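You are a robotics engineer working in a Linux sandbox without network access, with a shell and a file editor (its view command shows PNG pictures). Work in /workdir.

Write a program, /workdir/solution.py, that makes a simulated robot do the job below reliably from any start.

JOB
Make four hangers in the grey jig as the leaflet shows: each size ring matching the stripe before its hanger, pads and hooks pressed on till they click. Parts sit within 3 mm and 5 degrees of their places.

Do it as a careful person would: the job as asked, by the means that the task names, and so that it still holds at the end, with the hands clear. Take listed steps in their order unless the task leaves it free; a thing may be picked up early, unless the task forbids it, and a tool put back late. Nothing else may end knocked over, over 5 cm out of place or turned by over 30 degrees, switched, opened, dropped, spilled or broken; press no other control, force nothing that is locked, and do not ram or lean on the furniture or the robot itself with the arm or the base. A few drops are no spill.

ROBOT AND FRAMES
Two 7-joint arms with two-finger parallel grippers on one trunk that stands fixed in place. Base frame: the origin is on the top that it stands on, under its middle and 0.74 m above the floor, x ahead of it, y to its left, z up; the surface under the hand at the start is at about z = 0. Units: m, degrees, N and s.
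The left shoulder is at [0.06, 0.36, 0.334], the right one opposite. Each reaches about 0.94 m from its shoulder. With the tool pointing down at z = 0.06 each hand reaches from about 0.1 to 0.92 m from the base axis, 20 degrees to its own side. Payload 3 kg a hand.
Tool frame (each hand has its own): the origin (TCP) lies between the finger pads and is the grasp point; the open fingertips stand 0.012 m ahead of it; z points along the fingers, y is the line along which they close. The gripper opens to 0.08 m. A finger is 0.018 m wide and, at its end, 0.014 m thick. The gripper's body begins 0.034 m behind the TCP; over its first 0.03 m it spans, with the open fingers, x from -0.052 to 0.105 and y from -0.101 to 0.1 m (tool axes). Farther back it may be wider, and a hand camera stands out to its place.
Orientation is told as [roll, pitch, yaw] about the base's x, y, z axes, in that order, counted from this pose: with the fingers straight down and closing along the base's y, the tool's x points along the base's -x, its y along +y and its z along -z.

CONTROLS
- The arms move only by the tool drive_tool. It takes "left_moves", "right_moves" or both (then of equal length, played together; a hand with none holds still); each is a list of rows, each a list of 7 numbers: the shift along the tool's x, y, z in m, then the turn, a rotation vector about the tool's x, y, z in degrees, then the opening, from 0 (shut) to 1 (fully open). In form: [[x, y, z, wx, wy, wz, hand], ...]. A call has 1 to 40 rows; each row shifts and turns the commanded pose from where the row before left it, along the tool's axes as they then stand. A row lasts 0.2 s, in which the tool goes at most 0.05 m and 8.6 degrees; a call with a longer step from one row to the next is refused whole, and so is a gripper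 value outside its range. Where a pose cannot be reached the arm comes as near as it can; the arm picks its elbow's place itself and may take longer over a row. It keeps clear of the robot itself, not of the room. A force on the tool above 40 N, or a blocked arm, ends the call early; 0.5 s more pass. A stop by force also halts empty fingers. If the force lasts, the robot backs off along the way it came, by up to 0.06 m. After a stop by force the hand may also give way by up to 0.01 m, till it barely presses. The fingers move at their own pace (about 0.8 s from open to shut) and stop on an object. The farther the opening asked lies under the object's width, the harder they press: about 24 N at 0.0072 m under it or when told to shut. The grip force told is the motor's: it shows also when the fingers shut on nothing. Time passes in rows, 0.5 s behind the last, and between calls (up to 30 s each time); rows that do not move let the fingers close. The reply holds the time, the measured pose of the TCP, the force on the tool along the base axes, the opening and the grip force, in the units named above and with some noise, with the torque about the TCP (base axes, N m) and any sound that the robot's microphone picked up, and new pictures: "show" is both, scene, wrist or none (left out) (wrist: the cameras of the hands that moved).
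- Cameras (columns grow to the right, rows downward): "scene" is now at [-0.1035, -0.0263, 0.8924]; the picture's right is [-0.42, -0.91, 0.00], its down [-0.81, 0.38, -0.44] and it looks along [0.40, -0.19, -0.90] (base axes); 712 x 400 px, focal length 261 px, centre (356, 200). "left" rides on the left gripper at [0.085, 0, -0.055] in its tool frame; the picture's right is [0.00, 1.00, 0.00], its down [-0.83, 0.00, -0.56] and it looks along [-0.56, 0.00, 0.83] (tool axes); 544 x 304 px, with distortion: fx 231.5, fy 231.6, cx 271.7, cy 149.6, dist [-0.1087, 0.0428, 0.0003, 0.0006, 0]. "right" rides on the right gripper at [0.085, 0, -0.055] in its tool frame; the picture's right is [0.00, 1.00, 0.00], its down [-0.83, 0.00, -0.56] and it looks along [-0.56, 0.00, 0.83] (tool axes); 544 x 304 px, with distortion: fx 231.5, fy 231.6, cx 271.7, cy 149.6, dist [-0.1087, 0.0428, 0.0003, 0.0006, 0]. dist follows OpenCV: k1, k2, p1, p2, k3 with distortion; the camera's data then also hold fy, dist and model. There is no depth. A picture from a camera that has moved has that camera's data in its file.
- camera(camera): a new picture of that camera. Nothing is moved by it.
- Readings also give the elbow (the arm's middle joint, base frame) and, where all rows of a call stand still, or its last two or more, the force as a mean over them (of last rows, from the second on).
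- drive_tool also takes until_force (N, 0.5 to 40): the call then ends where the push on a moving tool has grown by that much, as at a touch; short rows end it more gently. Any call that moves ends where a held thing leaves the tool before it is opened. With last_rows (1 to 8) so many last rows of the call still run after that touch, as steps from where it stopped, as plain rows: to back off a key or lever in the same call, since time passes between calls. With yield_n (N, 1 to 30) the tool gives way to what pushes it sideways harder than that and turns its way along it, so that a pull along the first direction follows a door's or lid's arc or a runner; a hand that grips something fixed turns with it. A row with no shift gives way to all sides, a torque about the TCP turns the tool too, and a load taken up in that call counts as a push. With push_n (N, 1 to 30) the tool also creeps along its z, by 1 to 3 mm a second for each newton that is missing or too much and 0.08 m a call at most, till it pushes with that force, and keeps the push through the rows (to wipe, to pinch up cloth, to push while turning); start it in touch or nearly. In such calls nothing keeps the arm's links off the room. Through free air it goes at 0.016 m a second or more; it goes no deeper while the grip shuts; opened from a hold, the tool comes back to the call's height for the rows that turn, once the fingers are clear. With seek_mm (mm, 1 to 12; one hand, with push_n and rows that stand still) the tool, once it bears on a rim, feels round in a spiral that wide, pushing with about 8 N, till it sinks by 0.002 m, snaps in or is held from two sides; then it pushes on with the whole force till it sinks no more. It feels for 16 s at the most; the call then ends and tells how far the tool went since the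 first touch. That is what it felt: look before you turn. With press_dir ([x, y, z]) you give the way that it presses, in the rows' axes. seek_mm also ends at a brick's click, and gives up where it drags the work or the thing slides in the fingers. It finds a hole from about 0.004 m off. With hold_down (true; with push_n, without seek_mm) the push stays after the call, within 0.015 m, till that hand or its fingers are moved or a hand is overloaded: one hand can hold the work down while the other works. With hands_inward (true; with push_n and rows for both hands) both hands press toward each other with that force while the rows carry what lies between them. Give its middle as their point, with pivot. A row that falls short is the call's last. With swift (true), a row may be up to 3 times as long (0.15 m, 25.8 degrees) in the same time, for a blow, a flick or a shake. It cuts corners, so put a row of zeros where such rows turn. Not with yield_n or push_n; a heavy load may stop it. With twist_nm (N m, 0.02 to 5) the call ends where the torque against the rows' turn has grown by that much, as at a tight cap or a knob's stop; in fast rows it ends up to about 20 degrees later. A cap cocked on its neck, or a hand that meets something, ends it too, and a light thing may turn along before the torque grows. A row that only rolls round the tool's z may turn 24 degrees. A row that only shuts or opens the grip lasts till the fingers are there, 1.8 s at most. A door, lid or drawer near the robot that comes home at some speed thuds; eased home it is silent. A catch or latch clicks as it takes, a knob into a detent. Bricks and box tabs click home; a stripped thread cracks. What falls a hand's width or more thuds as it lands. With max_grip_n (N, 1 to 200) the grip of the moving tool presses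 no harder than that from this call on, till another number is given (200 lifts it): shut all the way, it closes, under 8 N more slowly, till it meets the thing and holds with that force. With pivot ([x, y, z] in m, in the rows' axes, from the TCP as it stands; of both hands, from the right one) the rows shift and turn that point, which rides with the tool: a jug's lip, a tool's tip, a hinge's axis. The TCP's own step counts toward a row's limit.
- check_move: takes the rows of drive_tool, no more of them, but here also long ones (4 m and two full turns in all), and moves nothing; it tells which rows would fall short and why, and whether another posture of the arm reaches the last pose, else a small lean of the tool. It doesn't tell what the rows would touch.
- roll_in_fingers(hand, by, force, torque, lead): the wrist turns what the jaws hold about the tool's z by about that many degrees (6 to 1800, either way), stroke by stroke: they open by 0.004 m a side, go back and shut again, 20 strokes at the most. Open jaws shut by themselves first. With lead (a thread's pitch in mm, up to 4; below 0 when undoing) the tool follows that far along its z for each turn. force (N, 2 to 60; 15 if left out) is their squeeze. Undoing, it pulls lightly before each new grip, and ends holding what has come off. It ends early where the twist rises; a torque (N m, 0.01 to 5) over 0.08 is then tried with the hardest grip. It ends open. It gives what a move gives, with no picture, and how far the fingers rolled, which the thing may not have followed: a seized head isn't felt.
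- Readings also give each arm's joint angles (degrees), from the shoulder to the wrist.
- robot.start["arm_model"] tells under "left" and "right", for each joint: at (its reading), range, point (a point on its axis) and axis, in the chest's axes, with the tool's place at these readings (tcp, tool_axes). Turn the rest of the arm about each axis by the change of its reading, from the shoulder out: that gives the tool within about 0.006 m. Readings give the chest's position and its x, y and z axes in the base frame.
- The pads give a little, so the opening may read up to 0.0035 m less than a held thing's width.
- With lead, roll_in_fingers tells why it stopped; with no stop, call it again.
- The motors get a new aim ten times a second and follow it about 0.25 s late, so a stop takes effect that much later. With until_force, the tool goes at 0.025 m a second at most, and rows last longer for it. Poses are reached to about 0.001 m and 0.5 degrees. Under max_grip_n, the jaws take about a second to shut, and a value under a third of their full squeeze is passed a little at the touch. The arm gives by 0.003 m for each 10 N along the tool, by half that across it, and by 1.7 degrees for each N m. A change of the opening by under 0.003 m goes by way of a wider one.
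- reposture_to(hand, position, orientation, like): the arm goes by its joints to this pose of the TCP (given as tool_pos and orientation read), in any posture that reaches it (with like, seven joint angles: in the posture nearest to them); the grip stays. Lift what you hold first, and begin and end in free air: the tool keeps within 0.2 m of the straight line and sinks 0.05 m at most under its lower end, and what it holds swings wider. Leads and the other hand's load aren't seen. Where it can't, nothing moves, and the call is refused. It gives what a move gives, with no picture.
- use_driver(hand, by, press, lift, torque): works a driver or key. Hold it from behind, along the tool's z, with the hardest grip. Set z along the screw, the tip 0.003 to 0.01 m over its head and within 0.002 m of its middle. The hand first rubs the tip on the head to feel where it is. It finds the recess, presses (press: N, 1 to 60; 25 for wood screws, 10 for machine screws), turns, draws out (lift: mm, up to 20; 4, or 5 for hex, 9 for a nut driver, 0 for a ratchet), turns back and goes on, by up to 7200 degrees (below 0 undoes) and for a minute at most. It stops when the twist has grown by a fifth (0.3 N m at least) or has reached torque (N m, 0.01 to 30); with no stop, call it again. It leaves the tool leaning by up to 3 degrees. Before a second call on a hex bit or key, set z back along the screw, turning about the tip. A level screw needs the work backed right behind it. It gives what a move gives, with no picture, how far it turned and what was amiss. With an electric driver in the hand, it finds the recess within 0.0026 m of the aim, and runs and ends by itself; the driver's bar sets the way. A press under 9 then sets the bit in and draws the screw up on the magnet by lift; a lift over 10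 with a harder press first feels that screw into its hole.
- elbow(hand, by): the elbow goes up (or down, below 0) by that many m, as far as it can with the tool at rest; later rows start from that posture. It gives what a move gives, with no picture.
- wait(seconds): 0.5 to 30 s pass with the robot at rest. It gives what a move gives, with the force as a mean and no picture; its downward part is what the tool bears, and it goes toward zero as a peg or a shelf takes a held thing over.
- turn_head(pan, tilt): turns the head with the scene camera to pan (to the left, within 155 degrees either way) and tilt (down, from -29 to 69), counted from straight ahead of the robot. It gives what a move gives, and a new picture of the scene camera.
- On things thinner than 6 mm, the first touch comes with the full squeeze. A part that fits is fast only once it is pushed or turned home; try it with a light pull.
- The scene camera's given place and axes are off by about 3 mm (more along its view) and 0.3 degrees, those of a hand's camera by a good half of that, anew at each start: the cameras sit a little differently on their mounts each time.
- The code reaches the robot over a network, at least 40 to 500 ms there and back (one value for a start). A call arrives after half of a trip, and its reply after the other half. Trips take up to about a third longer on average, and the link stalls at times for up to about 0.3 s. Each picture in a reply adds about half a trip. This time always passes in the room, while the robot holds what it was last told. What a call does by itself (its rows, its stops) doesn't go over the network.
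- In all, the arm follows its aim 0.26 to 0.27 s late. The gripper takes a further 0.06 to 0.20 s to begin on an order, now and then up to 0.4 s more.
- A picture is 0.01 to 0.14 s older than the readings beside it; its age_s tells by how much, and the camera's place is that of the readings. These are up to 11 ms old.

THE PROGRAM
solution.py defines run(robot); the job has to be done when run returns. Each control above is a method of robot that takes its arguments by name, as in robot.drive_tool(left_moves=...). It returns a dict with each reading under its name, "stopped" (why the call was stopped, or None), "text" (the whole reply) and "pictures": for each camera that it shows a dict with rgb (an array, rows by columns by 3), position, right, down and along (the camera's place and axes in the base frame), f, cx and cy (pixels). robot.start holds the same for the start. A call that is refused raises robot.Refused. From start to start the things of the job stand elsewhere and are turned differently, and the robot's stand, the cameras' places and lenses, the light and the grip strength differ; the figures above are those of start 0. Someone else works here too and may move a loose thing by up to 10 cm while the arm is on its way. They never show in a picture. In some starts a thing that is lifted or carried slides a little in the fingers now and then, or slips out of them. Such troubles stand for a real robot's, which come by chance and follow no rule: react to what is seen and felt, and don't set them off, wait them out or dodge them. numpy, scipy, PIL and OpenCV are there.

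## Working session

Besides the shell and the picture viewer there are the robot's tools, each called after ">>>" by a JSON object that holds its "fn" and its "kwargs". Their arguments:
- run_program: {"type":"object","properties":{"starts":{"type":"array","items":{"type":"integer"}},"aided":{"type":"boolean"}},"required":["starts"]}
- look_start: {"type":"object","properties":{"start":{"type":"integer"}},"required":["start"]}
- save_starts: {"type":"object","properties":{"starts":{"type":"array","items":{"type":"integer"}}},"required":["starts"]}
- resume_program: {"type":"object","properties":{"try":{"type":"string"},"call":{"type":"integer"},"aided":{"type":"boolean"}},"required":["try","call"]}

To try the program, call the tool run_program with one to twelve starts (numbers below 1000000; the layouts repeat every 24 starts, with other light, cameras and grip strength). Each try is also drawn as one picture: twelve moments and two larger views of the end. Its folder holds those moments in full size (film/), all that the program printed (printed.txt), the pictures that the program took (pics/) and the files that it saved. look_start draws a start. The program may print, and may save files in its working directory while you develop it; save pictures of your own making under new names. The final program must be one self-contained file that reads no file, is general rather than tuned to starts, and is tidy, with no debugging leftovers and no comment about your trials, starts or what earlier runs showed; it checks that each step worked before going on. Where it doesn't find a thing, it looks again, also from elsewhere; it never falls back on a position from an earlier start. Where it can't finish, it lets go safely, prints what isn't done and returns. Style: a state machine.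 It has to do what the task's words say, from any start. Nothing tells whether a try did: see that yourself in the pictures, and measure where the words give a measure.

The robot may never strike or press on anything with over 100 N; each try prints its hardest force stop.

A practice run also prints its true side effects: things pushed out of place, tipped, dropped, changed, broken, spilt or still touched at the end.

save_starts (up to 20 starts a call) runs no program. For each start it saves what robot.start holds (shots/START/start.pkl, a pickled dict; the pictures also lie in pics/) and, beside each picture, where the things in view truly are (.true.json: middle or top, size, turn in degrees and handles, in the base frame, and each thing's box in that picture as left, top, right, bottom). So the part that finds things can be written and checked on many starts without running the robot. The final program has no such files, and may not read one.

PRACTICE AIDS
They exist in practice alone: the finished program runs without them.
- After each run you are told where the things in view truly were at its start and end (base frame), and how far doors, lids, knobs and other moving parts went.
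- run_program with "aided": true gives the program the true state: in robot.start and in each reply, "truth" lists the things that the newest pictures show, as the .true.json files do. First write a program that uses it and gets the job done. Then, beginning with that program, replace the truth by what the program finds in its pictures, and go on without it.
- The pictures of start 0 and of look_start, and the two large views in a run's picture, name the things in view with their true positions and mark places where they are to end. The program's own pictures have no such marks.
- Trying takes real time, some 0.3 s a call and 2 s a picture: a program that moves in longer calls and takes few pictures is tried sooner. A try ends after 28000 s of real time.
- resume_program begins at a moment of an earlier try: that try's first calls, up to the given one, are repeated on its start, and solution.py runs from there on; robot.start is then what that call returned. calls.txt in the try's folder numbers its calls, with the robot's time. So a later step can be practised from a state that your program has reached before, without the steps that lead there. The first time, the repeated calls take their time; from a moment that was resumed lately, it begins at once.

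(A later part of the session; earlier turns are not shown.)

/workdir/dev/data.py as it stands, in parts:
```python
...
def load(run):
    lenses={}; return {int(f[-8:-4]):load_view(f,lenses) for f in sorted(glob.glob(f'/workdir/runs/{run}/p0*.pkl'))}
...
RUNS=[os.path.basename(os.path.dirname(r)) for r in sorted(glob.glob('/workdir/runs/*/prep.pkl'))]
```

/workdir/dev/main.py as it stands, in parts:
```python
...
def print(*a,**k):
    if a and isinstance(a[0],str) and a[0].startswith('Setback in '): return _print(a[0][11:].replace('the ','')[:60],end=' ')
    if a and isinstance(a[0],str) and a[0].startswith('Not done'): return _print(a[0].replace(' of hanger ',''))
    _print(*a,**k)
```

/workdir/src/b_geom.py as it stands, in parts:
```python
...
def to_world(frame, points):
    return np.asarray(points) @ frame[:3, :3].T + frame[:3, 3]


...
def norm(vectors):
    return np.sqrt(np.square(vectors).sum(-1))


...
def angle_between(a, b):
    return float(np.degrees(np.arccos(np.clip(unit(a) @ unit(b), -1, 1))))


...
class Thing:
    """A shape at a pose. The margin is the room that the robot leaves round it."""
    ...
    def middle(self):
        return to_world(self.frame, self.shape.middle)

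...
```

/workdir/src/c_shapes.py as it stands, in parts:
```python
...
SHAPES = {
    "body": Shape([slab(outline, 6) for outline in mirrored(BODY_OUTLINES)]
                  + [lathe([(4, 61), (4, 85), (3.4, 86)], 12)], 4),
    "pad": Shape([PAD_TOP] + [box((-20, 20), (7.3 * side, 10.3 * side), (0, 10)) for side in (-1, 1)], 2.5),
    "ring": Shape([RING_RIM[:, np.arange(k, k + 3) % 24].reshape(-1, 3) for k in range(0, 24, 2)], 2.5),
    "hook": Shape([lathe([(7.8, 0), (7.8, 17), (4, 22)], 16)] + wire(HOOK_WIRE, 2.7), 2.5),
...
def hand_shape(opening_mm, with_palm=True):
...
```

```bash
cd /workdir && cat src/i_parts.py src/g_fit.py src/e_view.py
```

```text
# --------------------------------------------------------------------------------------------- finding the parts

PERHAPS, SURE = 0.28, 0.45
RING_TINTS = {"yellow": (55, 0.35, 9), "red": (0, 0.35, 12), "green": (122, 0.2, 30), "blue": (-140, 0.3, 25)}

# The point by which a part shows on a map of the table, and its turns about x and y when it rests level or leans.
ANCHORS = {"body": (0, 0, 0.035), "pad": (0, 0, 0.009), "ring": (0, 0, 0.006), "hook": (0, 0, 0.011)}
REST_TILTS = {"body": (0, 90, -90), "pad": (0, 0, 0, 90, -90, 180), "ring": (0, 180), "hook": (0, 96, -96)}
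RESTS = {kind: [(tilt, 0) for tilt in tilts] for kind, tilts in REST_TILTS.items()}
LEANS = {"body": [(tilt, 0) for tilt in (20, 50, 80, 100, -20, -50, -80, -100)],
         "pad": [(0, 0), (0, 20), (22, 0), (45, 0), (0, 90)],
         "ring": [(20, 0), (35, 0), (60, 0), (90, 0)],
         "hook": [(side * tilt, 0) for side in (-1, 1) for tilt in (103, 87, 75, 62, 48, 33)]}


def looks(view, kind, colour=""):
    """Two images for a kind of part: how much (0 to 1) each pixel has its tint, and a cue that falls across its outline."""
    if (kind, colour) not in view.memory:
        chroma = view.chroma
        strength, light = norm(chroma), np.log(view.smooth + 8).mean(2)
        if kind == "ring":
            tint = tinted(chroma, *RING_TINTS[colour])
            along, across = np.moveaxis(chroma @ turn(Z, RING_TINTS[colour][0])[:2, :2], -1, 0)
            cue = 0.3 * tint + 0.5 * np.maximum(along - abs(across), -0.4) - 0.3 * light
        elif kind == "body":
            tint = ramp(strength, 0.25, 0.12) * ramp(light - np.percentile(light, 80), -0.3, 0)
            cue = light - np.maximum(strength, 0.05)
        else:
            shade = cv2.morphologyEx(light, cv2.MORPH_BLACKHAT, np.ones((45, 45), np.uint8))
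            bluish = tinted(chroma, -140, 0.06, 35) * ramp(strength, 0.3, 0.22) * (kind == "pad")
            tint = np.maximum(bluish, ramp(shade, 0.3, 0.9) * ramp(strength, 0.45, 0.25) * (0.6 if kind == "pad" else 1))
            cue = 0.4 * bluish - 0.8 * np.maximum(chroma @ (0.77, 0.64), 0) - light
        view.memory[kind, colour] = [np.where(view.free, image, np.nan).astype(np.float32) for image in (tint, cue)]
    return view.memory[kind, colour]


@lru_cache(maxsize=None)
def outlines(kind, count=40):
    """For directions all round a part, evenly spaced points of its outline with their outward normals."""
    shape = SHAPES[kind]
    heights, angles = np.linspace(-0.995, 0.995, 200), np.arange(200) * np.pi * (3 - np.sqrt(5))
    radii = np.sqrt(1 - heights ** 2)
    directions = np.column_stack([radii * np.cos(angles), radii * np.sin(angles), heights])
    tables = []
    for direction in directions:
        rim = (shape.face_a @ direction > 0) != (shape.face_b @ direction > 0)
        across = np.cross(shape.tangent[rim], direction)
        normals = unit(across) * np.sign((across * (shape.face_a + shape.face_b)[rim]).sum(1))[:, None]
        outside = np.isinf(shape.entry(10 * direction, shape.edge[rim] + 0.5 * MM * normals)[0])
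        run = np.cumsum(norm(across) * shape.length[rim] * outside)
        chosen = np.searchsorted(run, (np.arange(count) + 0.5) / count * run[-1])
        tables.append((shape.edge[rim][chosen], normals[chosen]))
    return directions, np.array(tables, np.float32)


def outline_scores(kind, colour, frames, views, gap):
    """For many poses near one place, how clearly the cue falls across the part's outline in each view."""
    directions, tables = outlines(kind)
    middle = (frames[:, :3, :3] @ SHAPES[kind].middle + frames[:, :3, 3]).mean(0)
    scores = []
    for view in views:
        table = tables[(unit(view.eye - middle) @ frames[:, :3, :3] @ directions.T).argmax(1)]
        reach = np.float32(max(gap, 1.2 * norm(view.eye - middle) / view.focus[0]))
        points = np.concatenate([table[:, 0] - reach * table[:, 1], table[:, 0] + reach * table[:, 1]], axis=1)
        seen = (inverse(view.frame) @ frames).astype(np.float32)
        pixels = view.pixels(*np.moveaxis(seen[:, :3, :3] @ points.transpose(0, 2, 1) + seen[:, :3, 3:], 1, 0))
        inner, outer = np.split(sample(looks(view, kind, colour)[1], pixels), 2, axis=1)
        falls = np.nan_to_num((inner - outer) / (abs(inner - outer) + 0.12))
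        scores.append(np.maximum(falls, -0.3 * falls if kind == "pad" else -1).mean(1))
    return np.array(scores)


def scatter(frames, pivot, shift, turn_deg, random):
    """Shifts and turns frames at random about a point of their own."""
    moved = frames.copy()
    turns = Rotation.from_rotvec(random.normal(size=(len(frames), 3)) * np.radians(turn_deg)).as_matrix()
    moved[:, :3, :3] = turns @ frames[:, :3, :3]
    moved[:, :3, 3] += (frames - moved)[:, :3, :3] @ pivot + random.normal(size=(len(frames), 3)) * shift
    return moved


def likely_poses(kind, colour, place, views, floors, level):
    """A random search, from coarse to fine, for the poses near a place whose outline fits the pictures best."""
    random, shape = np.random.default_rng(0), SHAPES[kind]
    count = {"body": 6000, "pad": 700, "ring": 300, "hook": 2500}[kind]
    angles = np.column_stack([random.choice((RESTS if level else LEANS)[kind], count), random.uniform(0, 360, count)])
    frames = np.tile(np.eye(4), (count, 1, 1))
    frames[:, :3, :3] = Rotation.from_euler("xyz", angles, degrees=True).as_matrix()
    frames[:, :3, 3] = place - frames[:, :3, :3] @ ANCHORS[kind]
    frames[:, 2, 3] = random.choice(floors, count) - (frames[:, 2, :3] @ shape.corners.T).min(1)
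    shifts, turns = (X + Y, Z) if level else (X + Y + Z,) * 2
    frames = scatter(frames, shape.middle, (0.012 if kind == "body" else 0.004) * shifts * (1, 1, 0.4), 0, random)
    scores = outline_scores(kind, colour, frames, views, 0.005 if kind == "body" else 0.0028).mean(0)
    for keep, size in ((24, 2.5), (16, 2), (14, 1.5), (12, 1.1), (10, 0.8), (8, 0.5)):
        parents = frames[np.argsort(-scores)[:keep]]
        brood = scatter(np.repeat(parents, 25, 0), shape.middle, 0.7 * size * MM * shifts,
                        np.degrees(size * MM / min(shape.radius, 0.05)) * turns, random)
        brood[::25] = parents
        scores = outline_scores(kind, colour, brood, views, size * MM).mean(0).reshape(keep, 25)
        frames, scores = brood.reshape(keep, 25, 4, 4)[np.arange(keep), scores.argmax(1)], scores.max(1)
        if scores.max() < 0.22:
            return []
    return list(frames[np.argsort(-scores)[:2 if level else 6]])


def certainty(part, views, screens):
    """How well (0 to 1) the pictures show such a part at its pose: its tint, and its edges in all directions."""
    found, weakest, tinged, total = 0.0, 0.0, 0.0, 20.0
    for view in views:
        edges = visible_edges(view, part, screens)
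        if len(edges.points):
            tint, cue = looks(view, part.kind, part.colour)
            offsets, clear = find_edges(view, edges, 2)
            inner, outer = (edges.pixels + side * edges.normals for side in (-1.5, 1.5))
            mask = view.outline([part])
            on_outline = sample(mask, outer + edges.normals / 2) == 0
            falls = ramp(np.nan_to_num(sample(cue, inner) - sample(cue, outer)), -0.04, 0.1)
            lengths = edges.lengths * np.where(on_outline, 1, 0.7)
            borne_out = lengths * clear * np.exp(-(offsets / 1.6) ** 2) * np.where(on_outline, 0.5 + 0.5 * falls, 1)
            across = (edges.normals @ lathe([(1 / MM, 0)], 16)[:8, :2].T) ** 4
            found += borne_out.sum()
            weakest += lengths.sum() * (borne_out @ across / (lengths @ across + 1)).min()
            tinged += lengths.sum() * np.nan_to_num(tint[mask > 0]).mean()
            total += lengths.sum()
    return float(np.sqrt(found * weakest) / total * ramp(tinged / total, -0.05, 0.12))


def ribbing(pad, views):
    """How strongly the pictures show ribs on the face that is taken for a pad's top; None if none sees that face."""
    face = to_world(pad.frame, box(np.arange(-18, 18, 0.5), range(-6, 7), (17.5,)))
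    strengths = []
    for view in views:
        if angle_between(view.eye - pad.middle, pad.frame[:3, 2]) < 72 and view.shows(face).all():
            ribs = np.log(sample(view.rgb, view.project(face)).reshape(6, 2 * RIB_PITCH, -1).mean(2) + 8)
            waves = np.fft.rfft(ribs - np.linspace(0, 1, 2 * RIB_PITCH) * np.gradient(ribs.mean(1))[:, None])[:, 1:3]
            strengths.append(norm(np.median(np.hstack([waves.real, waves.imag]), 0)) / (2 * RIB_PITCH))
    return max(strengths, default=None)


def best_views(place, views, screens, count=4):
    """The nearest views, from different sides, that show a place."""
    marks = place + 0.01 * np.vstack([X, -X, Y, -Y, Z, 0 * Z])
    merits = {view: view.shows(marks, screens).mean() ** 2 / norm(view.eye - place) for view in views}
    chosen = []
    while len(chosen) < count and merits and max(merits.values()) > 0.8:
        best = max(merits, key=merits.get)
        chosen.append(best)
        merits = {view: merit * (0.6 + 0.4 * ramp(angle_between(view.eye - place, best.eye - place), 0, 30))
                  for view, merit in merits.items() if view is not best}
    return chosen


def right_way_up(pad, views, screens):
    """A pad's outline is much the same on each of its four long faces; its channel and its ribs tell them apart."""
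    def merit(guess):
        ribs = ribbing(guess, views)
        return (certainty(guess, views, screens) + 0.04 * (guess.tilt < 45)
                + (0 if ribs is None else np.interp(ribs, (0.003, 0.014, 0.03), (-0.04, 0.1, 0.2))))

    middle = pose(pad.shape.middle)
    return max((replace(pad, frame=pad.frame @ middle @ pose(axes=turn(X, roll)) @ inverse(middle))
                for roll in (0, 90, 180, 270)), key=merit)


def settled(part, world):
    """The part as it comes to rest when it is let go just above a level place."""
    up = max((part.frame[:3, :3] @ turn(X, tilt)[2] for tilt in REST_TILTS[part.kind]), key=lambda up: up[2])
    tipping = pose(part.middle, turn(unit(np.cross(up, Z)), angle_between(up, Z))) @ pose(-part.middle)
    part = replace(part, frame=tipping @ part.frame)
    return replace(part, frame=shifted(part.frame, (world.floor(part.middle[None])[0] - part.bottom) * Z))


def judge(part, views, world, level):
    """Fits a guess to the pictures and rates it. It has to rest on something, and likelier does so level."""
    screens = world.screens(part.middle)
    fit(part, views, screens, reaches=(3, 2, 1.5, 1), **(ON_THE_LEVEL if level else {}))
    if not level:
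        rest = settled(part, world)
        points, moved = (to_world(thing.frame, part.shape.points) for thing in (rest, part))
        feet = points[points[:, 2] < rest.bottom + 2 * MM]
        if (norm(points - moved).max() < 0.0045 and norm(spin_of(inverse(rest.frame) @ part.frame)) < 0.14
                and np.mean(abs(world.floor(feet) - rest.bottom) < MM) > 0.9):
            return judge(rest, views, world, level=True)
    gap = min(part.gap(thing) for thing in world.near(part.middle, 0.2) if thing.kind != "column")
    part.certainty = certainty(part, views, screens) * float(ramp(abs(gap), 0.012, 0.002)) * (1 if level else 0.92)
    if not level:
        part.frame = shifted(part.frame, np.clip(-min(map(part.gap, world.supports)), 0, 0.003) * Z)
    return part


def identify(kind, colour, place, views, world):
    """The parts of a kind that fit the pictures best near a place."""
    views = best_views(place, views, world.screens(place))
    floors = world.floor(place + 0.012 * np.array([X, Y, -X, -Y]))
    parts = []
    for level in (True, False):
        if len(views) > 1 and not any(part.certainty > 0.72 for part in parts):
            parts += [judge(Thing(kind, SHAPES[kind], frame, colour=colour), views, world, level)
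                      for frame in likely_poses(kind, colour, place, views[:3], floors, level)]
    return parts


def spots(kinds, views, world, low, high):
    """Places in a part of the table where two views agree that something has a part's tint, the clearest first."""
    grids = np.array([to_world(world.jig.frame, ground_grid(low, high, z)) for z in (0.008, 0.014, 0.02, 0.027)])
    votes = {kind: [] for kind in kinds}
    for grid in grids:
        pixels = [view.project(grid) for view in views]
        for view, seen_at in zip(views, pixels):
            behind = view.eye + (grid - view.eye) * view.eye[2] / (view.eye[2] - grid[0, 0, 2])
            seen_at[world.overhang(behind, far_side=False) > -0.004] = -1
        for kind in kinds:
            maps = np.array([sample(looks(view, *kind)[0] + 1, seen_at) - 1 for view, seen_at in zip(views, pixels)])
            seen = maps >= 0
            maps[~seen] = 0
            agreed = np.sqrt(np.sort(maps, axis=0)[-2] * maps.sum(0) / np.maximum(seen.sum(0), 1))
            votes[kind].append(cv2.GaussianBlur(agreed, (0, 0), 1.6) - cv2.GaussianBlur(agreed, (0, 0), 6))
    found = []
    for kind, levels in votes.items():
        vote, level = np.max(levels, 0), np.argmax(levels, 0)
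        peaks = np.nonzero((vote == cv2.dilate(vote, np.ones((7, 7), np.uint8))) & (vote > 0.16))
        found += [(vote[i, j], kind, grids[level[i, j], i, j]) for i, j in zip(*peaks)]
    return [(kind, place) for _, kind, place in sorted(found, key=lambda spot: -spot[0])
            if min(mount.distance(place) for mount in world.mounts) > -0.005]


def admit(guesses, views, world, enough=PERHAPS):
    """Adds the surest guesses to the world, as far as the kit has such parts."""
    for guess in sorted(guesses, key=lambda part: -part.certainty):
        least = SURE if guess.kind != "body" and world.jig.distance(guess.middle) < 0.012 else enough
        if (guess.certainty > least and world.missing(guess.name) and world.overhang(guess.middle) < 0
                and not any(guess.overlaps(part) for part in world.parts)):
            if guess.kind == "pad":
                screens = world.screens(guess.middle)
                guess = right_way_up(guess, best_views(guess.middle, views, screens, 6), screens)
            world.parts.append(guess)


def update_parts(world, views, around=None, reach=0.12):
    """Replaces what is known of the loose parts, on the whole table or round a place, by what the views show."""
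    low, high = TABLE_SPAN
    expected = [part for part in world.parts if not part.fitted]
    if around is None:
        expected += [Thing("body", SHAPES["body"], board.frame @ slot)
                     for board in world.boards if board.kind == "rack" for slot in RACK_SLOTS]
    else:
        middle = to_local(world.jig.frame, around)[:2]
        low, high = np.maximum(low, middle - reach), np.minimum(high, middle + reach)
        expected = [part for part in expected if norm(part.middle - around) < reach]
    sights = {part: best_views(part.top, views, world.screens(part.middle, part)) for part in expected}
    in_sight = [part for part in expected if len(sights[part]) > 1]
    guesses = []
    for part in in_sight:
        others = world.without(*(known for known in world.parts if known.overlaps(part)))
        guesses += [judge(replace(part), sights[part], others, level) for level in {part.tilt < 0.1, False}]
    world.parts = [part for part in world.parts if part not in in_sight]
    admit([guess for guess in guesses if guess.kind == "body"], views, world, 0.22)
    for name, place in spots([name for name in KIT if world.missing(name)], views, world, low, high):
        if not any(part.distance(place) < 0.002 for part in world.parts + [g for g in guesses if g.certainty > 0.62]):
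            guesses += identify(*name, place, views, world)
    admit(guesses, views, world)


# ------------------------------------------------------------------------------------ fitting shapes to pictures

@dataclass
class Edges:
    """Points on a thing's visible edges: in its own frame, and in a picture with their outward normals.

    Lower edges melt into the thing's shadow, so their lengths count for less.
    """
    points: np.ndarray
    pixels: np.ndarray
    normals: np.ndarray
    lengths: np.ndarray
    outer: np.ndarray


def visible_edges(view, thing, screens=(), creases=True):
    shape = thing.shape
    to_eye = unit(to_local(thing.frame, view.eye) - shape.edge)
    front_a, front_b = (shape.face_a * to_eye).sum(1) > 0, (shape.face_b * to_eye).sum(1) > 0
    outer = front_a != front_b
    sharp = (shape.face_a * shape.face_b).sum(1) < 0.65
    chosen = np.flatnonzero(outer | (front_a & sharp & creases))
    places = to_world(thing.frame, shape.edge[chosen])
    outward = unit(shape.face_a + shape.face_b)[chosen] @ thing.frame[:3, :3].T
    pixels = view.project(places)
    along = view.project(places + MM * shape.tangent[chosen] @ thing.frame[:3, :3].T) - pixels
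    normals = unit(along[:, ::-1] * (1, -1))
    normals *= np.where(((view.project(places + MM * outward) - pixels) * normals).sum(1) < 0, -1, 1)[:, None]
    shown = view.shows(places + 0.3 * MM * outward, [thing, *screens])
    lengths = norm(along) * shape.length[chosen] / MM * np.where(outward[:, 2] < -0.5, 0.35, 1)
    return Edges(shape.edge[chosen][shown], pixels[shown], normals[shown], lengths[shown], outer[chosen][shown])


def find_edges(view, edges, reach):
    """For each edge point, how far out along its normal the picture's edge lies (px) and how clear that is (0 to 1)."""
    offsets = np.arange(-reach - 1, reach + 1.1, 0.5)
    lines = edges.pixels[:, None] + offsets[:, None] * edges.normals[:, None]
    sideways = edges.normals[:, None, ::-1] * (1, -1)
    left, middle, right = (sample(view.smooth, lines + side * sideways) for side in (-1, 0, 1))
    profile = (left + middle + right) / 3
    step = norm(profile[:, 2:] - profile[:, :-2]) + 1e-6
    slant = norm(right - left)[:, 1:-1] / 2 / step
    contrast = step / (norm(profile[:, 1:-1]) + 40)
    clear = contrast ** 2 / (contrast ** 2 + 0.02 ** 2) / (1 + (slant / 0.45) ** 4)
    before, here, after = step[:, :-2], step[:, 1:-1], step[:, 2:]
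    peaks = np.where((here >= before) & (here > after), clear[:, 1:-1], 0)
    merit = peaks * contrast[:, 1:-1] ** 0.3 * np.exp(-(offsets[2:-2] / reach) ** 2)
    best = (np.arange(len(merit)), merit.argmax(1))
    between = (after - before)[best] / np.maximum(2 * (2 * here - before - after)[best], 1e-6)
    return offsets[2:-2][best[1]] + 0.5 * np.clip(between, -0.5, 0.5), peaks[best]


def fit(thing, views, screens=(), reaches=(6, 4, 3, 2, 1.5), shift_mm=10, turn_deg=20, axes=np.eye(3), creases=True):
    """Moves a thing till its edges lie on the pictures'.

    Edges are sought within each reach (mm) in turn. Shift and turn say how far the thing may be off, by the given axes.
    """
    start, start_middle = thing.frame, thing.middle
    scaled = np.kron(np.eye(2), axes) / np.r_[np.ones(3) * shift_mm * MM, np.radians(np.ones(3) * turn_deg)]
    stiffness = scaled @ scaled.T
    for reach_mm in reaches:
        slopes, errors, weights, scales = [np.zeros((0, 6))], [], [], []
        for view in views:
            edges = visible_edges(view, thing, screens, creases)
            if len(edges.points) > 3:
                reach = np.clip(round(reach_mm * MM * view.focus[0] / norm(thing.middle - view.eye)), 2, 14)
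                offsets, clear = find_edges(view, edges, reach)
                places = to_world(thing.frame, edges.points)
                moved = view.project(places[:, None] + 1e-4 * np.eye(3)) - edges.pixels[:, None]
                slope = np.einsum("nij,nj->ni", moved, edges.normals) / 1e-4
                slopes.append(np.hstack([slope, np.cross(places - thing.middle, slope)]))
                errors.extend(offsets)
                weights.extend(clear * edges.lengths * np.where(edges.outer, 0.3, 0.2))
                scales.extend([reach / 3] * len(offsets))
        slopes = np.vstack(slopes)
        drift = np.r_[thing.middle - start_middle, spin_of(thing.frame[:3, :3] @ start[:3, :3].T)]
        change = np.zeros(6)
        for width in (4, 2, 1, 1):
            misfit = (errors - slopes @ change) / np.multiply(scales, width)
            weighted = slopes.T * (weights / (1 + misfit ** 2) ** 2)
            change = np.linalg.solve(weighted @ slopes + stiffness, weighted @ errors - stiffness @ drift)
        thing.frame = pose(thing.middle + change[:3], spin(change[3:])) @ shifted(thing.frame, -thing.middle)


def edge_support(thing, views, screens=(), creases=False):
    """The share of a thing's visible edges that the pictures bear out."""
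    found, total = 0.0, 10.0
    for view in views:
        edges = visible_edges(view, thing, screens, creases)
        if len(edges.points):
            offsets, clear = find_edges(view, edges, 2)
            found += edges.lengths @ (clear * np.exp(-(offsets / 1.2) ** 2))
            total += edges.lengths.sum()
    return found / total


# ---------------------------------------------------------------------------------------------------- pictures

OPPONENTS = np.array([(1, 0), (-0.5, 0.866), (-0.5, -0.866)], np.float32)
HUES = {"yellow": 50, "red": 0, "green": 132, "blue": -143}


@dataclass
class Lens:
    """What is learnt about one camera: how it really sits on its mount, its colour cast and how vivid it is."""
    offset: np.ndarray = field(default_factory=pose)
    cast: np.ndarray = field(default_factory=lambda: np.zeros(2, np.float32))
    vividness: float = 1.0


class View:
    """A picture with its camera's pose and with the robot's own parts that stand before it."""

    def __init__(self, picture, lens, blockers=()):
        axes = Rotation.from_matrix(np.column_stack([picture[k] for k in ("right", "down", "along")])).as_matrix()
        self.told = pose(picture["position"], axes)
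        self.lens, self.blockers = lens, list(blockers)
        self.focus = float(picture["f"]), float(picture.get("fy", picture["f"]))
        self.centre = float(picture["cx"]), float(picture["cy"])
        self.distortion = [float(value) for value in picture.get("dist", np.zeros(5))]
        self.rgb = np.asarray(picture["rgb"], np.float32)
        self.smooth = cv2.GaussianBlur(self.rgb, (0, 0), 0.7)
        self.memory = {}

    @property
    def frame(self):
        return self.told @ self.lens.offset

    @property
    def eye(self):
        return self.frame[:3, 3]

    def project(self, points):
        return self.pixels(*np.moveaxis(to_local(self.frame, points), -1, 0))

    def pixels(self, right, down, along):
        along = np.maximum(along, 1e-3)
        x, y = np.clip(right / along, -4, 4), np.clip(down / along, -4, 4)
        k1, k2, p1, p2, k3 = self.distortion
        r2 = x * x + y * y
        stretch = 1 + r2 * (k1 + r2 * (k2 + r2 * k3)) + 2 * (p2 * x + p1 * y)
        return np.stack([(x * stretch + p2 * r2) * self.focus[0] + self.centre[0],
                         (y * stretch + p1 * r2) * self.focus[1] + self.centre[1]], axis=-1)

    def outline(self, things):
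        """A mask of the pixels that the things cover."""
        mask = np.zeros(self.rgb.shape[:2], np.uint8)
        for thing in things:
            for piece in thing.shape.pieces:
                corners = to_world(thing.frame, piece)
                if to_local(self.frame, corners)[:, 2].max() > 0.02:
                    pixels = np.round(self.project(corners) * 16).astype(np.int32)
                    cv2.fillConvexPoly(mask, cv2.convexHull(pixels), 1, shift=4)
        return mask

    @cached_property
    def free(self):
        free = 1 - cv2.dilate(self.outline(self.blockers), np.ones((7, 7), np.uint8))
        return np.pad(free[3:-3, 3:-3], 3)

    def shows(self, points, things=()):
        """Which points lie in the picture and are hidden neither by the robot nor by one of the things."""
        shown = sample(self.free, self.project(points)) > 0
        eye, middle = self.eye, points.mean(0)
        line, spread = np.linspace(eye, middle, 16), norm(points - middle).max() + norm(middle - eye) / 30
        for thing in things:
            if thing.distance(line).min() < spread:
                shown &= ~thing.hides(eye, points + 1.5 * MM * unit(eye - points))
        return shown

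    @property
    def chroma(self):
        """Two colour coordinates for each pixel (toward red, toward yellow) that do not depend on the shading."""
        return (np.log(self.smooth + 8) @ OPPONENTS - self.lens.cast) / self.lens.vividness


def sample(image, pixels):
    flat = np.asarray(pixels, np.float32).reshape(-1, 2)
    width = min(len(flat), 1024) + 1
    rows = np.concatenate([flat, np.zeros((width - len(flat) % width, 2), np.float32)]).reshape(-1, width, 2)
    values = cv2.remap(image, rows, None, cv2.INTER_LINEAR).reshape((-1,) + image.shape[2:])
    return values[:len(flat)].reshape(np.shape(pixels)[:-1] + image.shape[2:])


def tinted(chroma, hue, least, spread=16):
    """How surely (0 to 1) a chroma has a hue and is at least that strong."""
    off = (np.degrees(np.arctan2(chroma[..., 1], chroma[..., 0])) - hue + 180) % 360 - 180
    return ramp(norm(chroma), 0.7 * least, 1.3 * least) * ramp(abs(off), 1.4 * spread, 0.6 * spread)


def ramp(values, none, full):
    return np.clip((values - none) / (full - none), 0, 1).astype(np.float32)
```

```bash
cd /workdir && cat dev/off.py dev/t17.py dev/t18.py dev/ins.py dev/ed.py mk.sh build.sh; ls; ls tries 2>/dev/null | tail -30
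```

```text
from full import *
import glob,os,sys,time,re
np.set_printoptions(precision=3,suppress=True,linewidth=190)
cv2.setNumThreads(1)
class Fake:
    class Refused(Exception): pass
    def __init__(s): s.swings=[]
    def reposture_to(s,hand,position,orientation,like):
        a=s.arms[hand]; s.swings.append((a,a.joints.copy(),np.array(like),a.other.joints.copy()))
        return {'stopped':None,hand+'_tool_pos':position,hand+'_orientation':orientation,hand+'_joint angles':like,hand+'_width':a.width,hand+'_wrist_force':[0,0,0]}
def states(run): return pickle.load(open(f'/workdir/runs/{run}/states.pkl','rb'))
def job_of(data):
    r=Fake(); j=thaw(data,r); r.arms={a.side:a for a in j.arms}; return j
def job_at(run,n,name=None):
    k,nm,d=[s for s in states(run) if s[0]<=n and (name is None or s[1]==name)][-1]; j=job_of(d); j.n=k; return j
def log(run): return open(f'/workdir/runs/{run}/log.txt').read().split('\n')
def view_at(run,n,job):
    d=pickle.load(open(f'/workdir/runs/{run}/p{n:04d}.pkl','rb')); d['rgb']=cv2.imdecode(d['png'],1); c=d['cam']
    v=View(d,job.robot.arms[c].lens if c!='scene' else Lens()); v.d=d; v.side=c; v.n=n
    if c!='scene': v.tool=v.told@inverse(CAMERA_MOUNT); v.blockers.append(hand_at(v.tool,d['read'][c+'_width'],False))
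    return v
def pics(run): return [int(f[-8:-4]) for f in sorted(glob.glob(f'/workdir/runs/{run}/p[0-9]*.pkl'))]
def true_of(v,kind,p,within=.03):
    T=[t for t in v.d['truth'] or [] if t['name'].endswith(kind) and norm(p-t['centre'])<within]
    return min(T,key=lambda t:norm(p-t['centre'])) if T else None
def crop(v,p,things=(),size=.11,px=240,text='',screens=()):
    c=v.project(np.array(p,float)); r=size/2*v.focus[0]/max(to_local(v.frame,p)[2],.03); s=px/(2*r)
    im=cv2.warpAffine(v.rgb[:,:,::-1],np.array([[s,0,px/2-s*c[0]],[0,s,px/2-s*c[1]]]),(px,px),flags=cv2.INTER_CUBIC)
    im=(255*(np.clip(im,0,255)/max(np.percentile(im,99),1)).clip(0,1)**.7).astype(np.uint8).copy()
    for t in things:
        e=visible_edges(v,t,[k for k in screens if k is not t])
        for q,o in zip((e.pixels-c)*s+px/2,e.outer):
            if 0<=q[0]<px-1 and 0<=q[1]<px-1: im[int(q[1]+.5),int(q[0]+.5)]=(0,255,0) if o else (255,0,255)
    cv2.putText(im,text,(2,11),0,.38,(0,255,255)); return im
def sheet(ims,cols,out='/workdir/v/a.png'):
    ims=list(ims)
    while len(ims)%cols: ims.append(ims[0]*0)
    cv2.imwrite(out,np.vstack([np.hstack(ims[i:i+cols]) for i in range(0,len(ims),cols)]))
def runs(prefix): return sorted((os.path.basename(r) for r in glob.glob(f'/workdir/runs/{prefix}_*')),key=lambda r:int(r.split('start')[1]))
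from data import *
from mock import *
import sys
from multiprocessing import Pool
def work(run):
    out=[]; n=int(run.split('start')[1]); f=f'/tmp/w{run}.pkl'
    w,sv,cl=scene(run); t0=time.time()
    if os.path.exists(f) and 'new' not in sys.argv: w.parts=[Thing(k,SHAPES[k],fr,colour=c) for k,c,fr in pickle.load(open(f,'rb'))]
    else:
        update_parts(w,sv); out.append(f"survey {time.time()-t0:.0f}s missing {[k for k in KIT if w.missing(k)]}")
        for p,vs in cl.items(): update_parts(w,vs+sv,np.array(p),.04)
        pickle.dump([(p.kind,p.colour,p.frame) for p in w.parts],open(f,'wb'))
    robot,_,arms=setup(n)
    for a in arms: a.world=w; a.joints=PARKED.copy(); robot.q[a.side]=PARKED.copy()
    B=[Seat('',('body',''),w.jig.frame@s) for s in JIG_SLOTS][::-1]
    S=B+[Seat('',('pad',''),s,b) for b in B for s in PAD_SEATS]+[Seat('',('ring',c),RING_SEAT,b) for b,c in zip(B[::-1],HUES)]+[Seat('',('hook',''),HOOK_SEAT,b) for b in B]
    for kind in SHAPES:
        todo=sorted([p for p in w.parts if p.kind==kind],key=lambda p:-round(min(p.tilt,180-p.tilt)/40)); tries=0
        while todo and tries<(12 if kind=='pad' else 7):
            p=todo.pop(0); tries+=1; t0=time.time(); A=sorted(arms,key=lambda a:abs(norm((p.middle-a.kinematics.shoulder)[:2])-.4))
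            seats=[s for s in S if not s.part and s.name==p.name]; plan=plan_transfer(A,w,p,lambda g:seat_goals(p,g,seats))
            if not plan: sp=w.free_spots(p); plan=plan_transfer(A,w,p,lambda g:spot_goals(p,g,sp))
            dt=time.time()-t0; d=f"{kind}{p.middle.round(2)[:2]}t{p.tilt:.0f}"
            if not plan: out.append(f"NONE {d} {dt:.0f}s"); continue
            a,g,pi,pl=plan
            try:
                a.other.park(); a.travel(pi.posture); a.held,a.hold=p,g.hold; a.travel(pl.posture)
            except Trouble as e: out.append(f'{str(e)[4:]} {a.side} {a.joints.round()} {a.other.joints.round()} {(pl if a.held else pi).posture.round()}'); a.other.joints=robot.q[a.other.side]=PARKED.copy(); a.joints=robot.q[a.side]=pl.posture
            a.held=None; p.frame=pl.frames[0]@g.hold
            lean=[angle_between(x.frames[0][:3,2],-Z) for x in(pi,pl)]
            if not pl.seat or max(lean)>30 or dt>3: out.append(f"{d} {a.side[0]} w{g.width*1000:.0f}+{(pi.opening-g.width)*500:.0f}{'R'*g.rough} {lean[0]:.0f}/{lean[1]:.0f} {'' if pl.seat else f'stage{p.tilt:.0f}'} {dt:.0f}s")
            if pl.seat: pl.seat.part=p; p.frame=pl.seat.frame
            else:
                if p.tilt<35: p.frame=pose(p.middle*(1,1,0)+w.floor(p.middle[None])*Z,turn(Z,heading(p.frame[:,0])))
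                elif kind=='hook':
                    R=turn(Z,heading(p.frame[:,2])+90)@turn(X,96); p.frame=pose(p.frame[:3,3],R); p.frame[2,3]+=w.floor(p.middle[None])[0]-p.bottom
                todo.insert(0,p)
    return f"{n}: "+' | '.join(out)
if __name__=='__main__':
    cv2.setNumThreads(1); R=[r for r in RUNS if len(sys.argv)<3 or r.split('start')[1] in sys.argv]
    for o in Pool(2).imap(work,R): print(o,flush=True)
from data import *
from mock import *
def ws(run):
    n=int(run.split('start')[1]); w,sv,cl=scene(run); w.parts=[Thing(k,SHAPES[k],fr,colour=c) for k,c,fr in pickle.load(open(f'/tmp/w{run}.pkl','rb'))]
    robot,_,arms=setup(n)
    for a in arms: a.world=w; a.joints=PARKED.copy(); robot.q[a.side]=PARKED.copy()
    return w,arms,sv,cl
if __name__=='__main__':
    for run in RUNS:
        P=pickle.load(open(f'/tmp/w{run}.pkl','rb')); print(run,[sum(k==kk for kk,_,_ in P) for k in SHAPES],[round(angle_between(f[:3,2],Z)) for k,c,f in sorted(P,key=lambda p:p[0])])
    w,arms,sv,cl=ws(RUNS[0]); p=w.parts[0]; G=grasps(p); print(p.kind,len(G)); g=G[0]; print(g)
    h=hand_at(g.tool,g.width+.005); print([(t.kind,round(h.gap(t),4)) for t in w.near(p.middle,.2)])
from off import *
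# one line for each insertion: height left over home (mm) and sideways offset after each call
for run in runs(sys.argv[1]):
  if len(sys.argv)>3 and run.split('start')[1] not in sys.argv[3:]: continue
  S=states(run); L={int(l.split()[0]):l for l in log(run) if l[:1].isdigit()}; print('\n'+run,end=': ')
  for i,(n,name,d) in enumerate(S[:-1]):
    if name=='insert':
        j=job_of(d)
        if j.part.kind[0] not in sys.argv[2]: continue
        home=j.goal@inverse(j.arm.hold); o=[]; n1=next((s[0] for s in S[i+1:] if s[1]!='check_hold'),n)
        for k in range(n+2,n1+1):
            l=L[k]; m=re.search(r' [\d.]+ \[([-\d.]+), ([-\d.]+), ([-\d.]+)\]',l)
            if not m: continue
            e=(np.array(m.groups(),float)-home[:3,3])*1000
            o.append(('S' if 'seek' in l else 'P' if 'push_n' in l else 'f')+f"{e[2]:.1f}"+(f"({e[0]:.1f},{e[1]:.1f})" if norm(e[:2])>1 else '')+'*'*('snap' in l)+'!'*('limit at' in l))
        print(n,j.part.kind[0],*o,end=' | ')
def sub(p,a,b):
    import glob
    p=glob.glob('/workdir/src/'+p+'*')[0] if len(p)==1 else '/workdir/'+p
    s=open(p).read(); assert s.count(a)==1,(p,s.count(a),a); open(p,'w').write(s.replace(a,b))
def block(p,a,b,new):
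    """replaces from a up to (not including) b"""
    import glob
    p=glob.glob('/workdir/src/'+p+'*')[0] if len(p)==1 else '/workdir/'+p
    s=open(p).read(); i=s.index(a); k=s.index(b,i) if b else len(s); old=s[i:k]; open(p,'w').write(s[:i]+new+s[k:]); return old
#!/bin/bash
cd /workdir; ./build.sh; cat dev/core.py dev/rec.py dev/main.py > solution.py; cp solution.py dev/full.py; python -c "import solution"
#!/bin/bash
# build.sh -> dev/core.py (library)
cd /workdir; cat src/[a-z]_*.py > dev/core.py
build.sh
dev
mk.sh
mont.py
pics
runs
shots
solution.py
src
start0
t2.py
tools_truth.py
v
```

```bash
cd /workdir/dev && export OMP_NUM_THREADS=1 OPENBLAS_NUM_THREADS=1 && ls -t | head -20 && ls ../runs | tail -12 && cat > k1.py <<'E'
from off import *
K=pickle.load(open('/tmp/keep.pkl','rb')); print(len(K), K[0])
import collections
print(collections.Counter((k[0],k[1][:70],k[4]) for k in K))
E
python k1.py
```

```text
full.py
core.py
main.py
rec.py
ed.py
ins.py
a10.py
a9.py
a8.py
a7.py
a6.py
e8.py
a3.py
e7.py
a5.py
a4.py
e6.py
a2.py
a1.py
off.py
013_start6
013_start9
014_start0
014_start1
014_start3
015_start5
015_start9
016_start3
017_start3
018_start3
019_start27
019_start3
447 ('left', "the arm would meet the robot's body", array([[-0.993,  0.119,  0.   ,  0.114],
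       [ 0.119,  0.993,  0.   ,  0.032],
       [ 0.   ,  0.   , -1.   ,  0.012],
       [ 0.   ,  0.   ,  0.   ,  1.   ]]), array([ 70.087,  19.903,  -0.539, 160.267, -47.287,  -0.25 , 110.037]), 0, 0.058)
Counter({('right', "the arm would meet the robot's body", 0): 111, ('left', "the arm would meet the robot's body", 0): 92, ('left', "the arm would meet the robot's body", 1): 49, ('right', "the arm would meet the robot's body", 2): 48, ('left', "the arm would meet the robot's body", 2): 33, ('left', 'joint 4 at its end (1 is at the shoulder)', 1): 25, ('right', 'the arm would meet the other arm', 1): 24, ('left', 'the arm would meet the other arm', 2): 22, ('right', "the arm would meet the robot's body", 1): 14, ('right', 'joint 4 at its end (1 is at the shoulder)', 2): 13, ('left', 'joint 2, 4 at its end (1 is at the shoulder)', 1): 6, ('right', 'joint 2, 4 at its end (1 is at the shoulder)', 2): 6, ('left', 'joint 6 at its end (1 is at the shoulder)', 0): 1, ('left', 'joint 4 at its end (1 is at the shoulder)', 0): 1, ('left', 'joint 4, 7 at its end (1 is at the shoulder)', 1): 1, ('right', 'joint 4, 7 at its end (1 is at the shoulder)', 2): 1})
```

```bash
cd /workdir/dev && export OMP_NUM_THREADS=1 OPENBLAS_NUM_THREADS=1 && cat e8.py | head -50; cat > k1.py <<'E'
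from off import *
K=pickle.load(open('/tmp/keep.pkl','rb'))
H=hand_shape(40); names=['tip','fing','tip','fing','palm','mid','plug','cam','brk','wrist']
rows=[]
for side,why,T,q,m,short in K:
    if m==0 or 'meet' not in why: continue
    c=np.array([.06,.36 if m==1 else -.36]); own=(side=='left')==(m==1)
    P=to_world(T,H.points); r=norm(P[:,:2]-c); i=r.argmin(); 
    d=P[i,:2]-c; az=np.degrees(np.arctan2(d[1]*(1 if m==2 else -1),d[0]))
    rows.append((own,'other' in why,round(az),round(r[i]*1e3),round(P[i,2]*1e3),(H.points[i]*1e3).round().astype(int).tolist(),round(norm(T[:2,3]-c)*1e3),round(angle_between(-T[:3,2],Z))))
rows.sort()
for r in rows:
    if not r[0] and not r[1]: print(r[2:])
E
python k1.py
```

```text
def run(robot):
    robot=Rec(robot); rng=np.random.default_rng(int(robot.start['pictures']['scene']['rgb'].sum())); job=Job(robot); job.find_station(); L,R=job.arms
    for a in job.arms: a.park()
    cl=job.world.room.pop()
    T=pose((.447,-.439,.024),tool_axes(-50)); c,q=R.way_out([shifted(T,.15*Z)],R.joints); R.travel(q); R.set_fingers(.04); R.feel([T],4); R.set_fingers(0); R.glide([shifted(T,.15*Z)])
    job.world.room.append(cl); out=[]; t0=_time.time(); empty=False
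    while _time.time()-t0<480:
        if _time.time()-t0>340 and not empty:
            empty=True
            with suppress(Trouble): R.travel(q); R.feel([T],3); R.set_fingers(.04); R.glide([shifted(T,.15*Z)])
        P=R.kinematics.postures(pose((rng.uniform(.08,.45),rng.uniform(-.65,.25),rng.uniform(.13,.22)),tool_axes(rng.uniform(0,360),rng.choice([0,0,0,12,-12,24,-24,35,50]))))
        if not len(P): continue
        g=P[rng.integers(len(P))]
        if R.kinematics.slack(g).min()<2 or R.strain(g)>12 or not R.is_free(R.joints,g,False): continue
        pl=R.kinematics.frames(np.linspace(R.joints,g,20))[:,7,:3,3]
        if norm(pl-np.linspace(pl[0],pl[-1],20)).max()>.17 or pl[:,2].min()<pl[[0,-1],2].min()-.04: continue
        q0=R.joints; w=R.width; ok=R.swing(g,0); out.append((q0,g,R.joints,ok,.015<w<.025))
        pickle.dump(out,open('sw.pkl','wb'))
    print(len(out))
(-16, 102, 65, [-22, 101, -48], 144, 24)
(-9, 82, 117, [22, 104, -125], 206, 24)
(-9, 103, 137, [-22, 104, -125], 177, 0)
(-8, 101, 112, [-22, -104, -48], 204, 35)
(-7, 161, 158, [-46, 0, -180], 276, 24)
(2, 100, 75, [-22, 104, -125], 249, 50)
(6, 109, 77, [-53, -20, -48], 144, 24)
(8, 105, 83, [109, -14, -71], 214, 0)
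(11, 104, 11, [9, 34, 12], 132, 50)
(11, 110, 137, [-22, -104, -125], 169, 0)
(11, 117, 143, [15, -98, -34], 157, 50)
(14, 107, 77, [-53, 20, -48], 141, 24)
(15, 96, 161, [-37, -27, -180], 198, 24)
(15, 102, 169, [109, -14, -71], 174, 24)
(18, 98, 65, [22, -104, -48], 199, 24)
(18, 99, 185, [0, -104, -125], 203, 0)
(19, 105, 118, [95, -14, -51], 128, 50)
(20, 96, 65, [-22, 104, -48], 196, 24)
(20, 108, 109, [9, 34, 12], 135, 50)
(24, 106, 102, [-22, 104, -125], 231, 35)
(26, 97, 159, [-22, -104, -75], 210, 35)
(26, 110, 146, [15, 98, -34], 151, 35)
(31, 97, 137, [-22, -104, -125], 192, 0)
(32, 98, 185, [-22, -104, -125], 204, 0)
(34, 98, 137, [-22, -104, -125], 185, 0)
(34, 105, 77, [-53, -20, -48], 136, 24)
(35, 80, 173, [-22, 104, -125], 231, 50)
(37, 92, 163, [-22, -104, -48], 194, 24)
(40, 102, 96, [-53, 20, -84], 159, 0)
(41, 106, 182, [-19, 104, -125], 213, 24)
(44, 98, 137, [-22, 104, -125], 204, 0)
(44, 105, 131, [109, -14, -71], 213, 0)
(45, 105, 131, [109, -14, -71], 213, 0)
(46, 99, 113, [22, -104, -48], 201, 24)
(47, 92, 75, [-22, -104, -125], 241, 50)
(50, 96, 150, [22, 104, -125], 228, 35)
(50, 99, 65, [-22, -104, -48], 183, 24)
(51, 101, 137, [-22, -104, -125], 207, 0)
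(54, 98, 235, [-22, -104, -125], 204, 0)
(58, 105, 161, [-37, 27, -180], 209, 24)
(60, 99, 137, [-22, -104, -125], 183, 0)
(61, 98, 112, [-22, -104, -48], 179, 35)
(61, 101, 137, [22, 104, -125], 207, 0)
(64, 105, 83, [109, -14, -71], 199, 0)
(68, 107, 108, [95, -14, -51], 154, 35)
(81, 97, 163, [-22, 104, -48], 171, 24)
(89, 72, 213, [-22, -104, -48], 156, 24)
```

```bash
cd /workdir/dev && export OMP_NUM_THREADS=1 OPENBLAS_NUM_THREADS=1 && ls ../shots | tr '\n' ' '; ls ../shots/0 ../shots/0/pics; cat data.py | head -40; cat mock.py | head -30; cat > k2.py <<'E'
from t18 import *
import json,glob
for s in sorted(map(int,os.listdir('../shots'))):
    T={}
    for f in glob.glob(f'../shots/{s}/**/*.true.json',recursive=True):
        d=json.load(open(f)); d=d if isinstance(d,list) else next(v for v in d.values() if isinstance(v,list))
        for t in d:
            if 'centre' in t and t['name'].split()[-1] in SHAPES: T[tuple(t['centre'])]=t
    o=[]
    for c,t in T.items():
        r=min(norm(np.array(c[:2])-(.06,y)) for y in(.36,-.36)); rp=norm(np.array(c[:2]))
        if r<.15 or rp<.11: o.append(f"{t['name'].split()[-1]}({c[0]:.3f},{c[1]:.3f}) r{min(r,rp)*1e3:.0f} t{t.get('tilt')}")
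    print(s,len(T),*o)
for run in RUNS:
    P=[Thing(k,SHAPES[k],fr) for k,c,fr in pickle.load(open(f'/tmp/w{run}.pkl','rb'))]
    print(run,[f"{p.kind} r{r*1e3:.0f} t{p.tilt:.0f}" for p in P for r in [min(norm(p.middle[:2]-(.06,y)) for y in(.36,-.36))] if r<.15])
E
python k2.py
```

```text
0 1 10 11 12 13 14 15 16 17 18 19 2 20 21 22 23 3 4 5 6 7 8 9 ../shots/0:
pics
start.pkl

../shots/0/pics:
000_left.json
000_left.png
000_left.true.json
000_right.json
000_right.png
000_right.true.json
000_scene.json
000_scene.png
000_scene.true.json
from core import *
import pickle,glob,time,os
np.set_printoptions(precision=3,suppress=True,linewidth=170)
SH=[(.06,.36,.334),(.06,-.36,.334)]
def load_view(f,lenses):
    d=pickle.load(open(f,'rb')); d['rgb']=cv2.imdecode(d['png'],1); c=d['cam']
    v=View(d,lenses.setdefault(c,Lens())); v.d=d; v.side=c; v.n=int(f[-8:-4])
    if c!='scene':
        v.tool=v.told@inverse(CAMERA_MOUNT); v.blockers.append(hand_at(v.tool,d['read'][c+'_width'],False))
    return v
def load(run):
    lenses={}; return {int(f[-8:-4]):load_view(f,lenses) for f in sorted(glob.glob(f'/workdir/runs/{run}/p0*.pkl'))}
def kind_of(t): return next((k for k in SHAPES if t['name'].endswith(k)),None)
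def crop(v,p,things=(),size=.11,px=240,text='',screens=()):
    c=v.project(np.array(p,float)); r=size/2*v.focus[0]/max(to_local(v.frame,p)[2],.03); s=px/(2*r)
    im=cv2.warpAffine(v.rgb[:,:,::-1],np.array([[s,0,px/2-s*c[0]],[0,s,px/2-s*c[1]]]),(px,px),flags=cv2.INTER_CUBIC)
    im=(255*(np.clip(im,0,255)/max(np.percentile(im,99),1)).clip(0,1)**.75).astype(np.uint8).copy()
    for t in things:
        e=visible_edges(v,t,[k for k in screens if k is not t])
        for q,o in zip((e.pixels-c)*s+px/2,e.outer):
            if 0<=q[0]<px-1 and 0<=q[1]<px-1: im[int(q[1]+.5),int(q[0]+.5)]=(0,255,0) if o else (255,0,255)
    cv2.putText(im,text,(2,11),0,.38,(0,255,255)); return im
def sheet(ims,cols,out='/workdir/v/a.png'):
    ims=list(ims)
    while len(ims)%cols: ims.append(ims[0]*0)
    cv2.imwrite(out,np.vstack([np.hstack(ims[i:i+cols]) for i in range(0,len(ims),cols)]))
def scene(run):
    tags,frame,L,B=pickle.load(open(f'/workdir/runs/{run}/prep.pkl','rb')); lenses=dict(left=L[0],right=L[1])
    V={n:load_view(f'/workdir/runs/{run}/p{n:04d}.pkl',lenses) for n in tags}
    w=World(SH); w.set_jig(frame); w.boards=[Thing(k,RACK if k=='rack' else BOARD,f,.001) for k,f in B]
    survey=[V[n] for n,t in tags.items() if t in('calib','survey')]
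    close={}
    for n,t in tags.items():
        if isinstance(t,tuple): close.setdefault(t,[]).append(V[n])
    return w,survey,close
def truths(views):
    T={}
    for v in views:
        for t in v.d['truth']:
            if kind_of(t) and not any(norm(np.subtract(t['centre'],k))<.004 for k in T): T[tuple(t['centre'])]=t
from core import *
import pickle,time
np.set_printoptions(precision=3,suppress=True,linewidth=170)
JY=[-.16,.14,-.16,-.16,-.16,.04,-.06,.14,-.06,.04,-.06,.04,.04,.14,.04,.14,-.06,.14,.14,-.16,.14,.14,.04,-.06]
class Mock:
    class Refused(Exception): pass
    def __init__(s,n):
        s.start=pickle.load(open(f'/workdir/shots/{n%24}/start.pkl','rb')); s.K={h:Kinematics(h,s.start) for h in('left','right')}
        s.q={h:np.array(s.start[h+'_joint angles']) for h in s.K}; s.w={h:.08 for h in s.K}; s.t=0; s.n=0
    def reply(s):
        r={'stopped':None}; s.n+=1
        for h in s.K:
            T=s.K[h].tool(s.q[h]); r.update({h+'_tool_pos':T[:3,3],h+'_orientation':Rotation.from_matrix(T[:3,:3]@DOWN).as_euler('xyz',degrees=True),h+'_joint angles':s.q[h],h+'_width':s.w[h],h+'_wrist_force':[0,0,0]})
        return r
    def reposture_to(s,hand,position,orientation,like):
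        s.t+=1.2+abs(s.q[hand]-like).max()/42; s.q[hand]=np.array(like); return s.reply()
def setup(n):
    robot=Mock(n); world=World([k.shoulder for k in robot.K.values()]); arms=[Arm(robot,h,robot.K[h],world) for h in robot.K]
    arms[0].other,arms[1].other=arms[::-1]; world.set_jig(pose((.334,JY[n%24],0)))
    return robot,world,arms
0 16 pad(0.182,-0.312) r131 t0
1 16
2 16
3 16
4 16
5 16 hook(0.083,-0.040) r92 t0
6 16 ring(0.163,0.395) r109 t0 pad(0.168,-0.340) r110 t0
7 16
8 16
9 16
10 16 ring(0.192,0.300) r145 t0 pad(0.175,-0.312) r125 t0
11 16
12 16 ring(0.196,0.320) r142 t0 hook(0.180,-0.373) r121 t0 pad(0.166,-0.291) r126 t0
13 16
14 16 ring(0.191,0.339) r133 t0
15 16
16 16 ring(0.195,0.352) r135 t0 hook(0.190,-0.339) r132 t0
17 16 pad(0.054,-0.213) r147 t0
18 16
19 16 hook(0.156,-0.252) r144 t0
20 16 ring(0.173,0.317) r121 t0
21 16 pad(0.191,-0.340) r133 t0
22 16 hook(0.181,-0.325) r126 t96
23 16 ring(0.086,0.252) r111 t0 hook(0.091,-0.051) r104 t0
012_start8 []
013_start0 ['pad r131 t0', 'pad r134 t0']
013_start1 ['hook r139 t0']
013_start15 []
013_start16 ['ring r135 t0', 'hook r144 t96', 'hook r131 t0']
013_start19 ['hook r144 t0', 'pad r117 t0']
013_start21 ['ring r115 t0', 'pad r132 t0']
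013_start22 ['pad r121 t0', 'hook r128 t0', 'hook r126 t96']
013_start3 []
013_start4 []
013_start5 ['ring r120 t0', 'hook r128 t96', 'pad r148 t0']
013_start6 ['ring r108 t0', 'pad r109 t0', 'hook r139 t0', 'pad r144 t0']
013_start9 []
```

```bash
cd /workdir/dev && cat e7.py; grep -n "check" ../runs/016_start3/calls.txt | head -3 | cut -c1-600; head -c 1200 ../runs/016_start3/printed.txt
```

```text
def run(robot):
    np.set_printoptions(precision=0,suppress=True,linewidth=200)
    robot=Rec(robot); job=Job(robot); job.find_station(); L,R=job.arms
    for a in job.arms: a.park()
    def sw(a,q,tag):
        q=np.array(q,float); ok=a.swing(q,0); print(tag,'ok' if ok else 'REF',(a.joints-q) if ok and abs(a.joints-q).max()>3 else '',end=' | '); return ok
    def up(a,q,d): return a.kinematics.follow(np.array(q,float),[shifted(a.kinematics.tool(np.array(q,float)),d*Z)])[-1]
    def case(a,q0,q1,name):
        q0,q1=np.array(q0,float),np.array(q1,float); print('\n',name,end=': ')
        try: a.travel(q0)
        except Trouble as e: print('start',e); return
        print((a.joints-q0),end=' ')
        if sw(a,q1,'full'): sw(a,q0,'back'); return
        for d in(.03,.07,.12):
            if sw(a,up(a,q1,d),f'goal+{d}'): sw(a,q1,'down'); sw(a,q0,'back'); return
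        for f in(.25,.5,.75,1): sw(a,q0+f*(q1-q0),f)
    A=[-58,-8,6,162,-150,-25,-101]; B=[-70,0,0,159,-9,32,-16]; C=[39,-40,0,150,0,70,-202]; D=[-17,16,56,150,-33,25,-202]
    job.world.room.pop()
    T=pose((.447,-.439,.024),tool_axes(-50)); c,q=R.way_out([shifted(T,.13*Z)],R.joints); R.travel(q); R.set_fingers(.04); R.feel([T],4); R.set_fingers(0); print('w',R.width); R.glide([shifted(T,.13*Z)])
    case(R,C,D,'C held'); case(R,A,B,'A held')
    case(R,[78,-13,-51,172,-65,22,-63],[62,-7,-10,144,-32,40,-137],'647 held')

 A empty: [ 2. -0. -1. -0. -1.  0.  1.] full ok [ 10.   0. -10.  -0.   0.   0.   0.] | back ok  | 
 C empty: [ 1.  0. -1.  0. -1.  0.  1.] full ok  | back ok  | Traceback (most recent call last):
  File "<frozen runpy>", line 203, in _run_module_as_main
  File "<frozen runpy>", line 88, in _run_code
  File "solution.py", line 1907, in run
    T=pose((.332,-.374,.023),tool_axes(63)); c,q=R.way_out([shifted(T,.13*Z)],R.joints); R.travel(q); R.set_fingers(.04); R.feel([T],4); R.set_fingers(0); print('w',R.width); R.glide([shifted(T,.13*Z)])
                                                                                         ~~~~~~~~^^^
  File "solution.py", line 1193, in travel
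    if abs(goal - self.joints).max() < 0.3:
           ~~~~~^~~~~~~~~~~~~
TypeError: unsupported operand type(s) for -: 'NoneType' and 'float'
```

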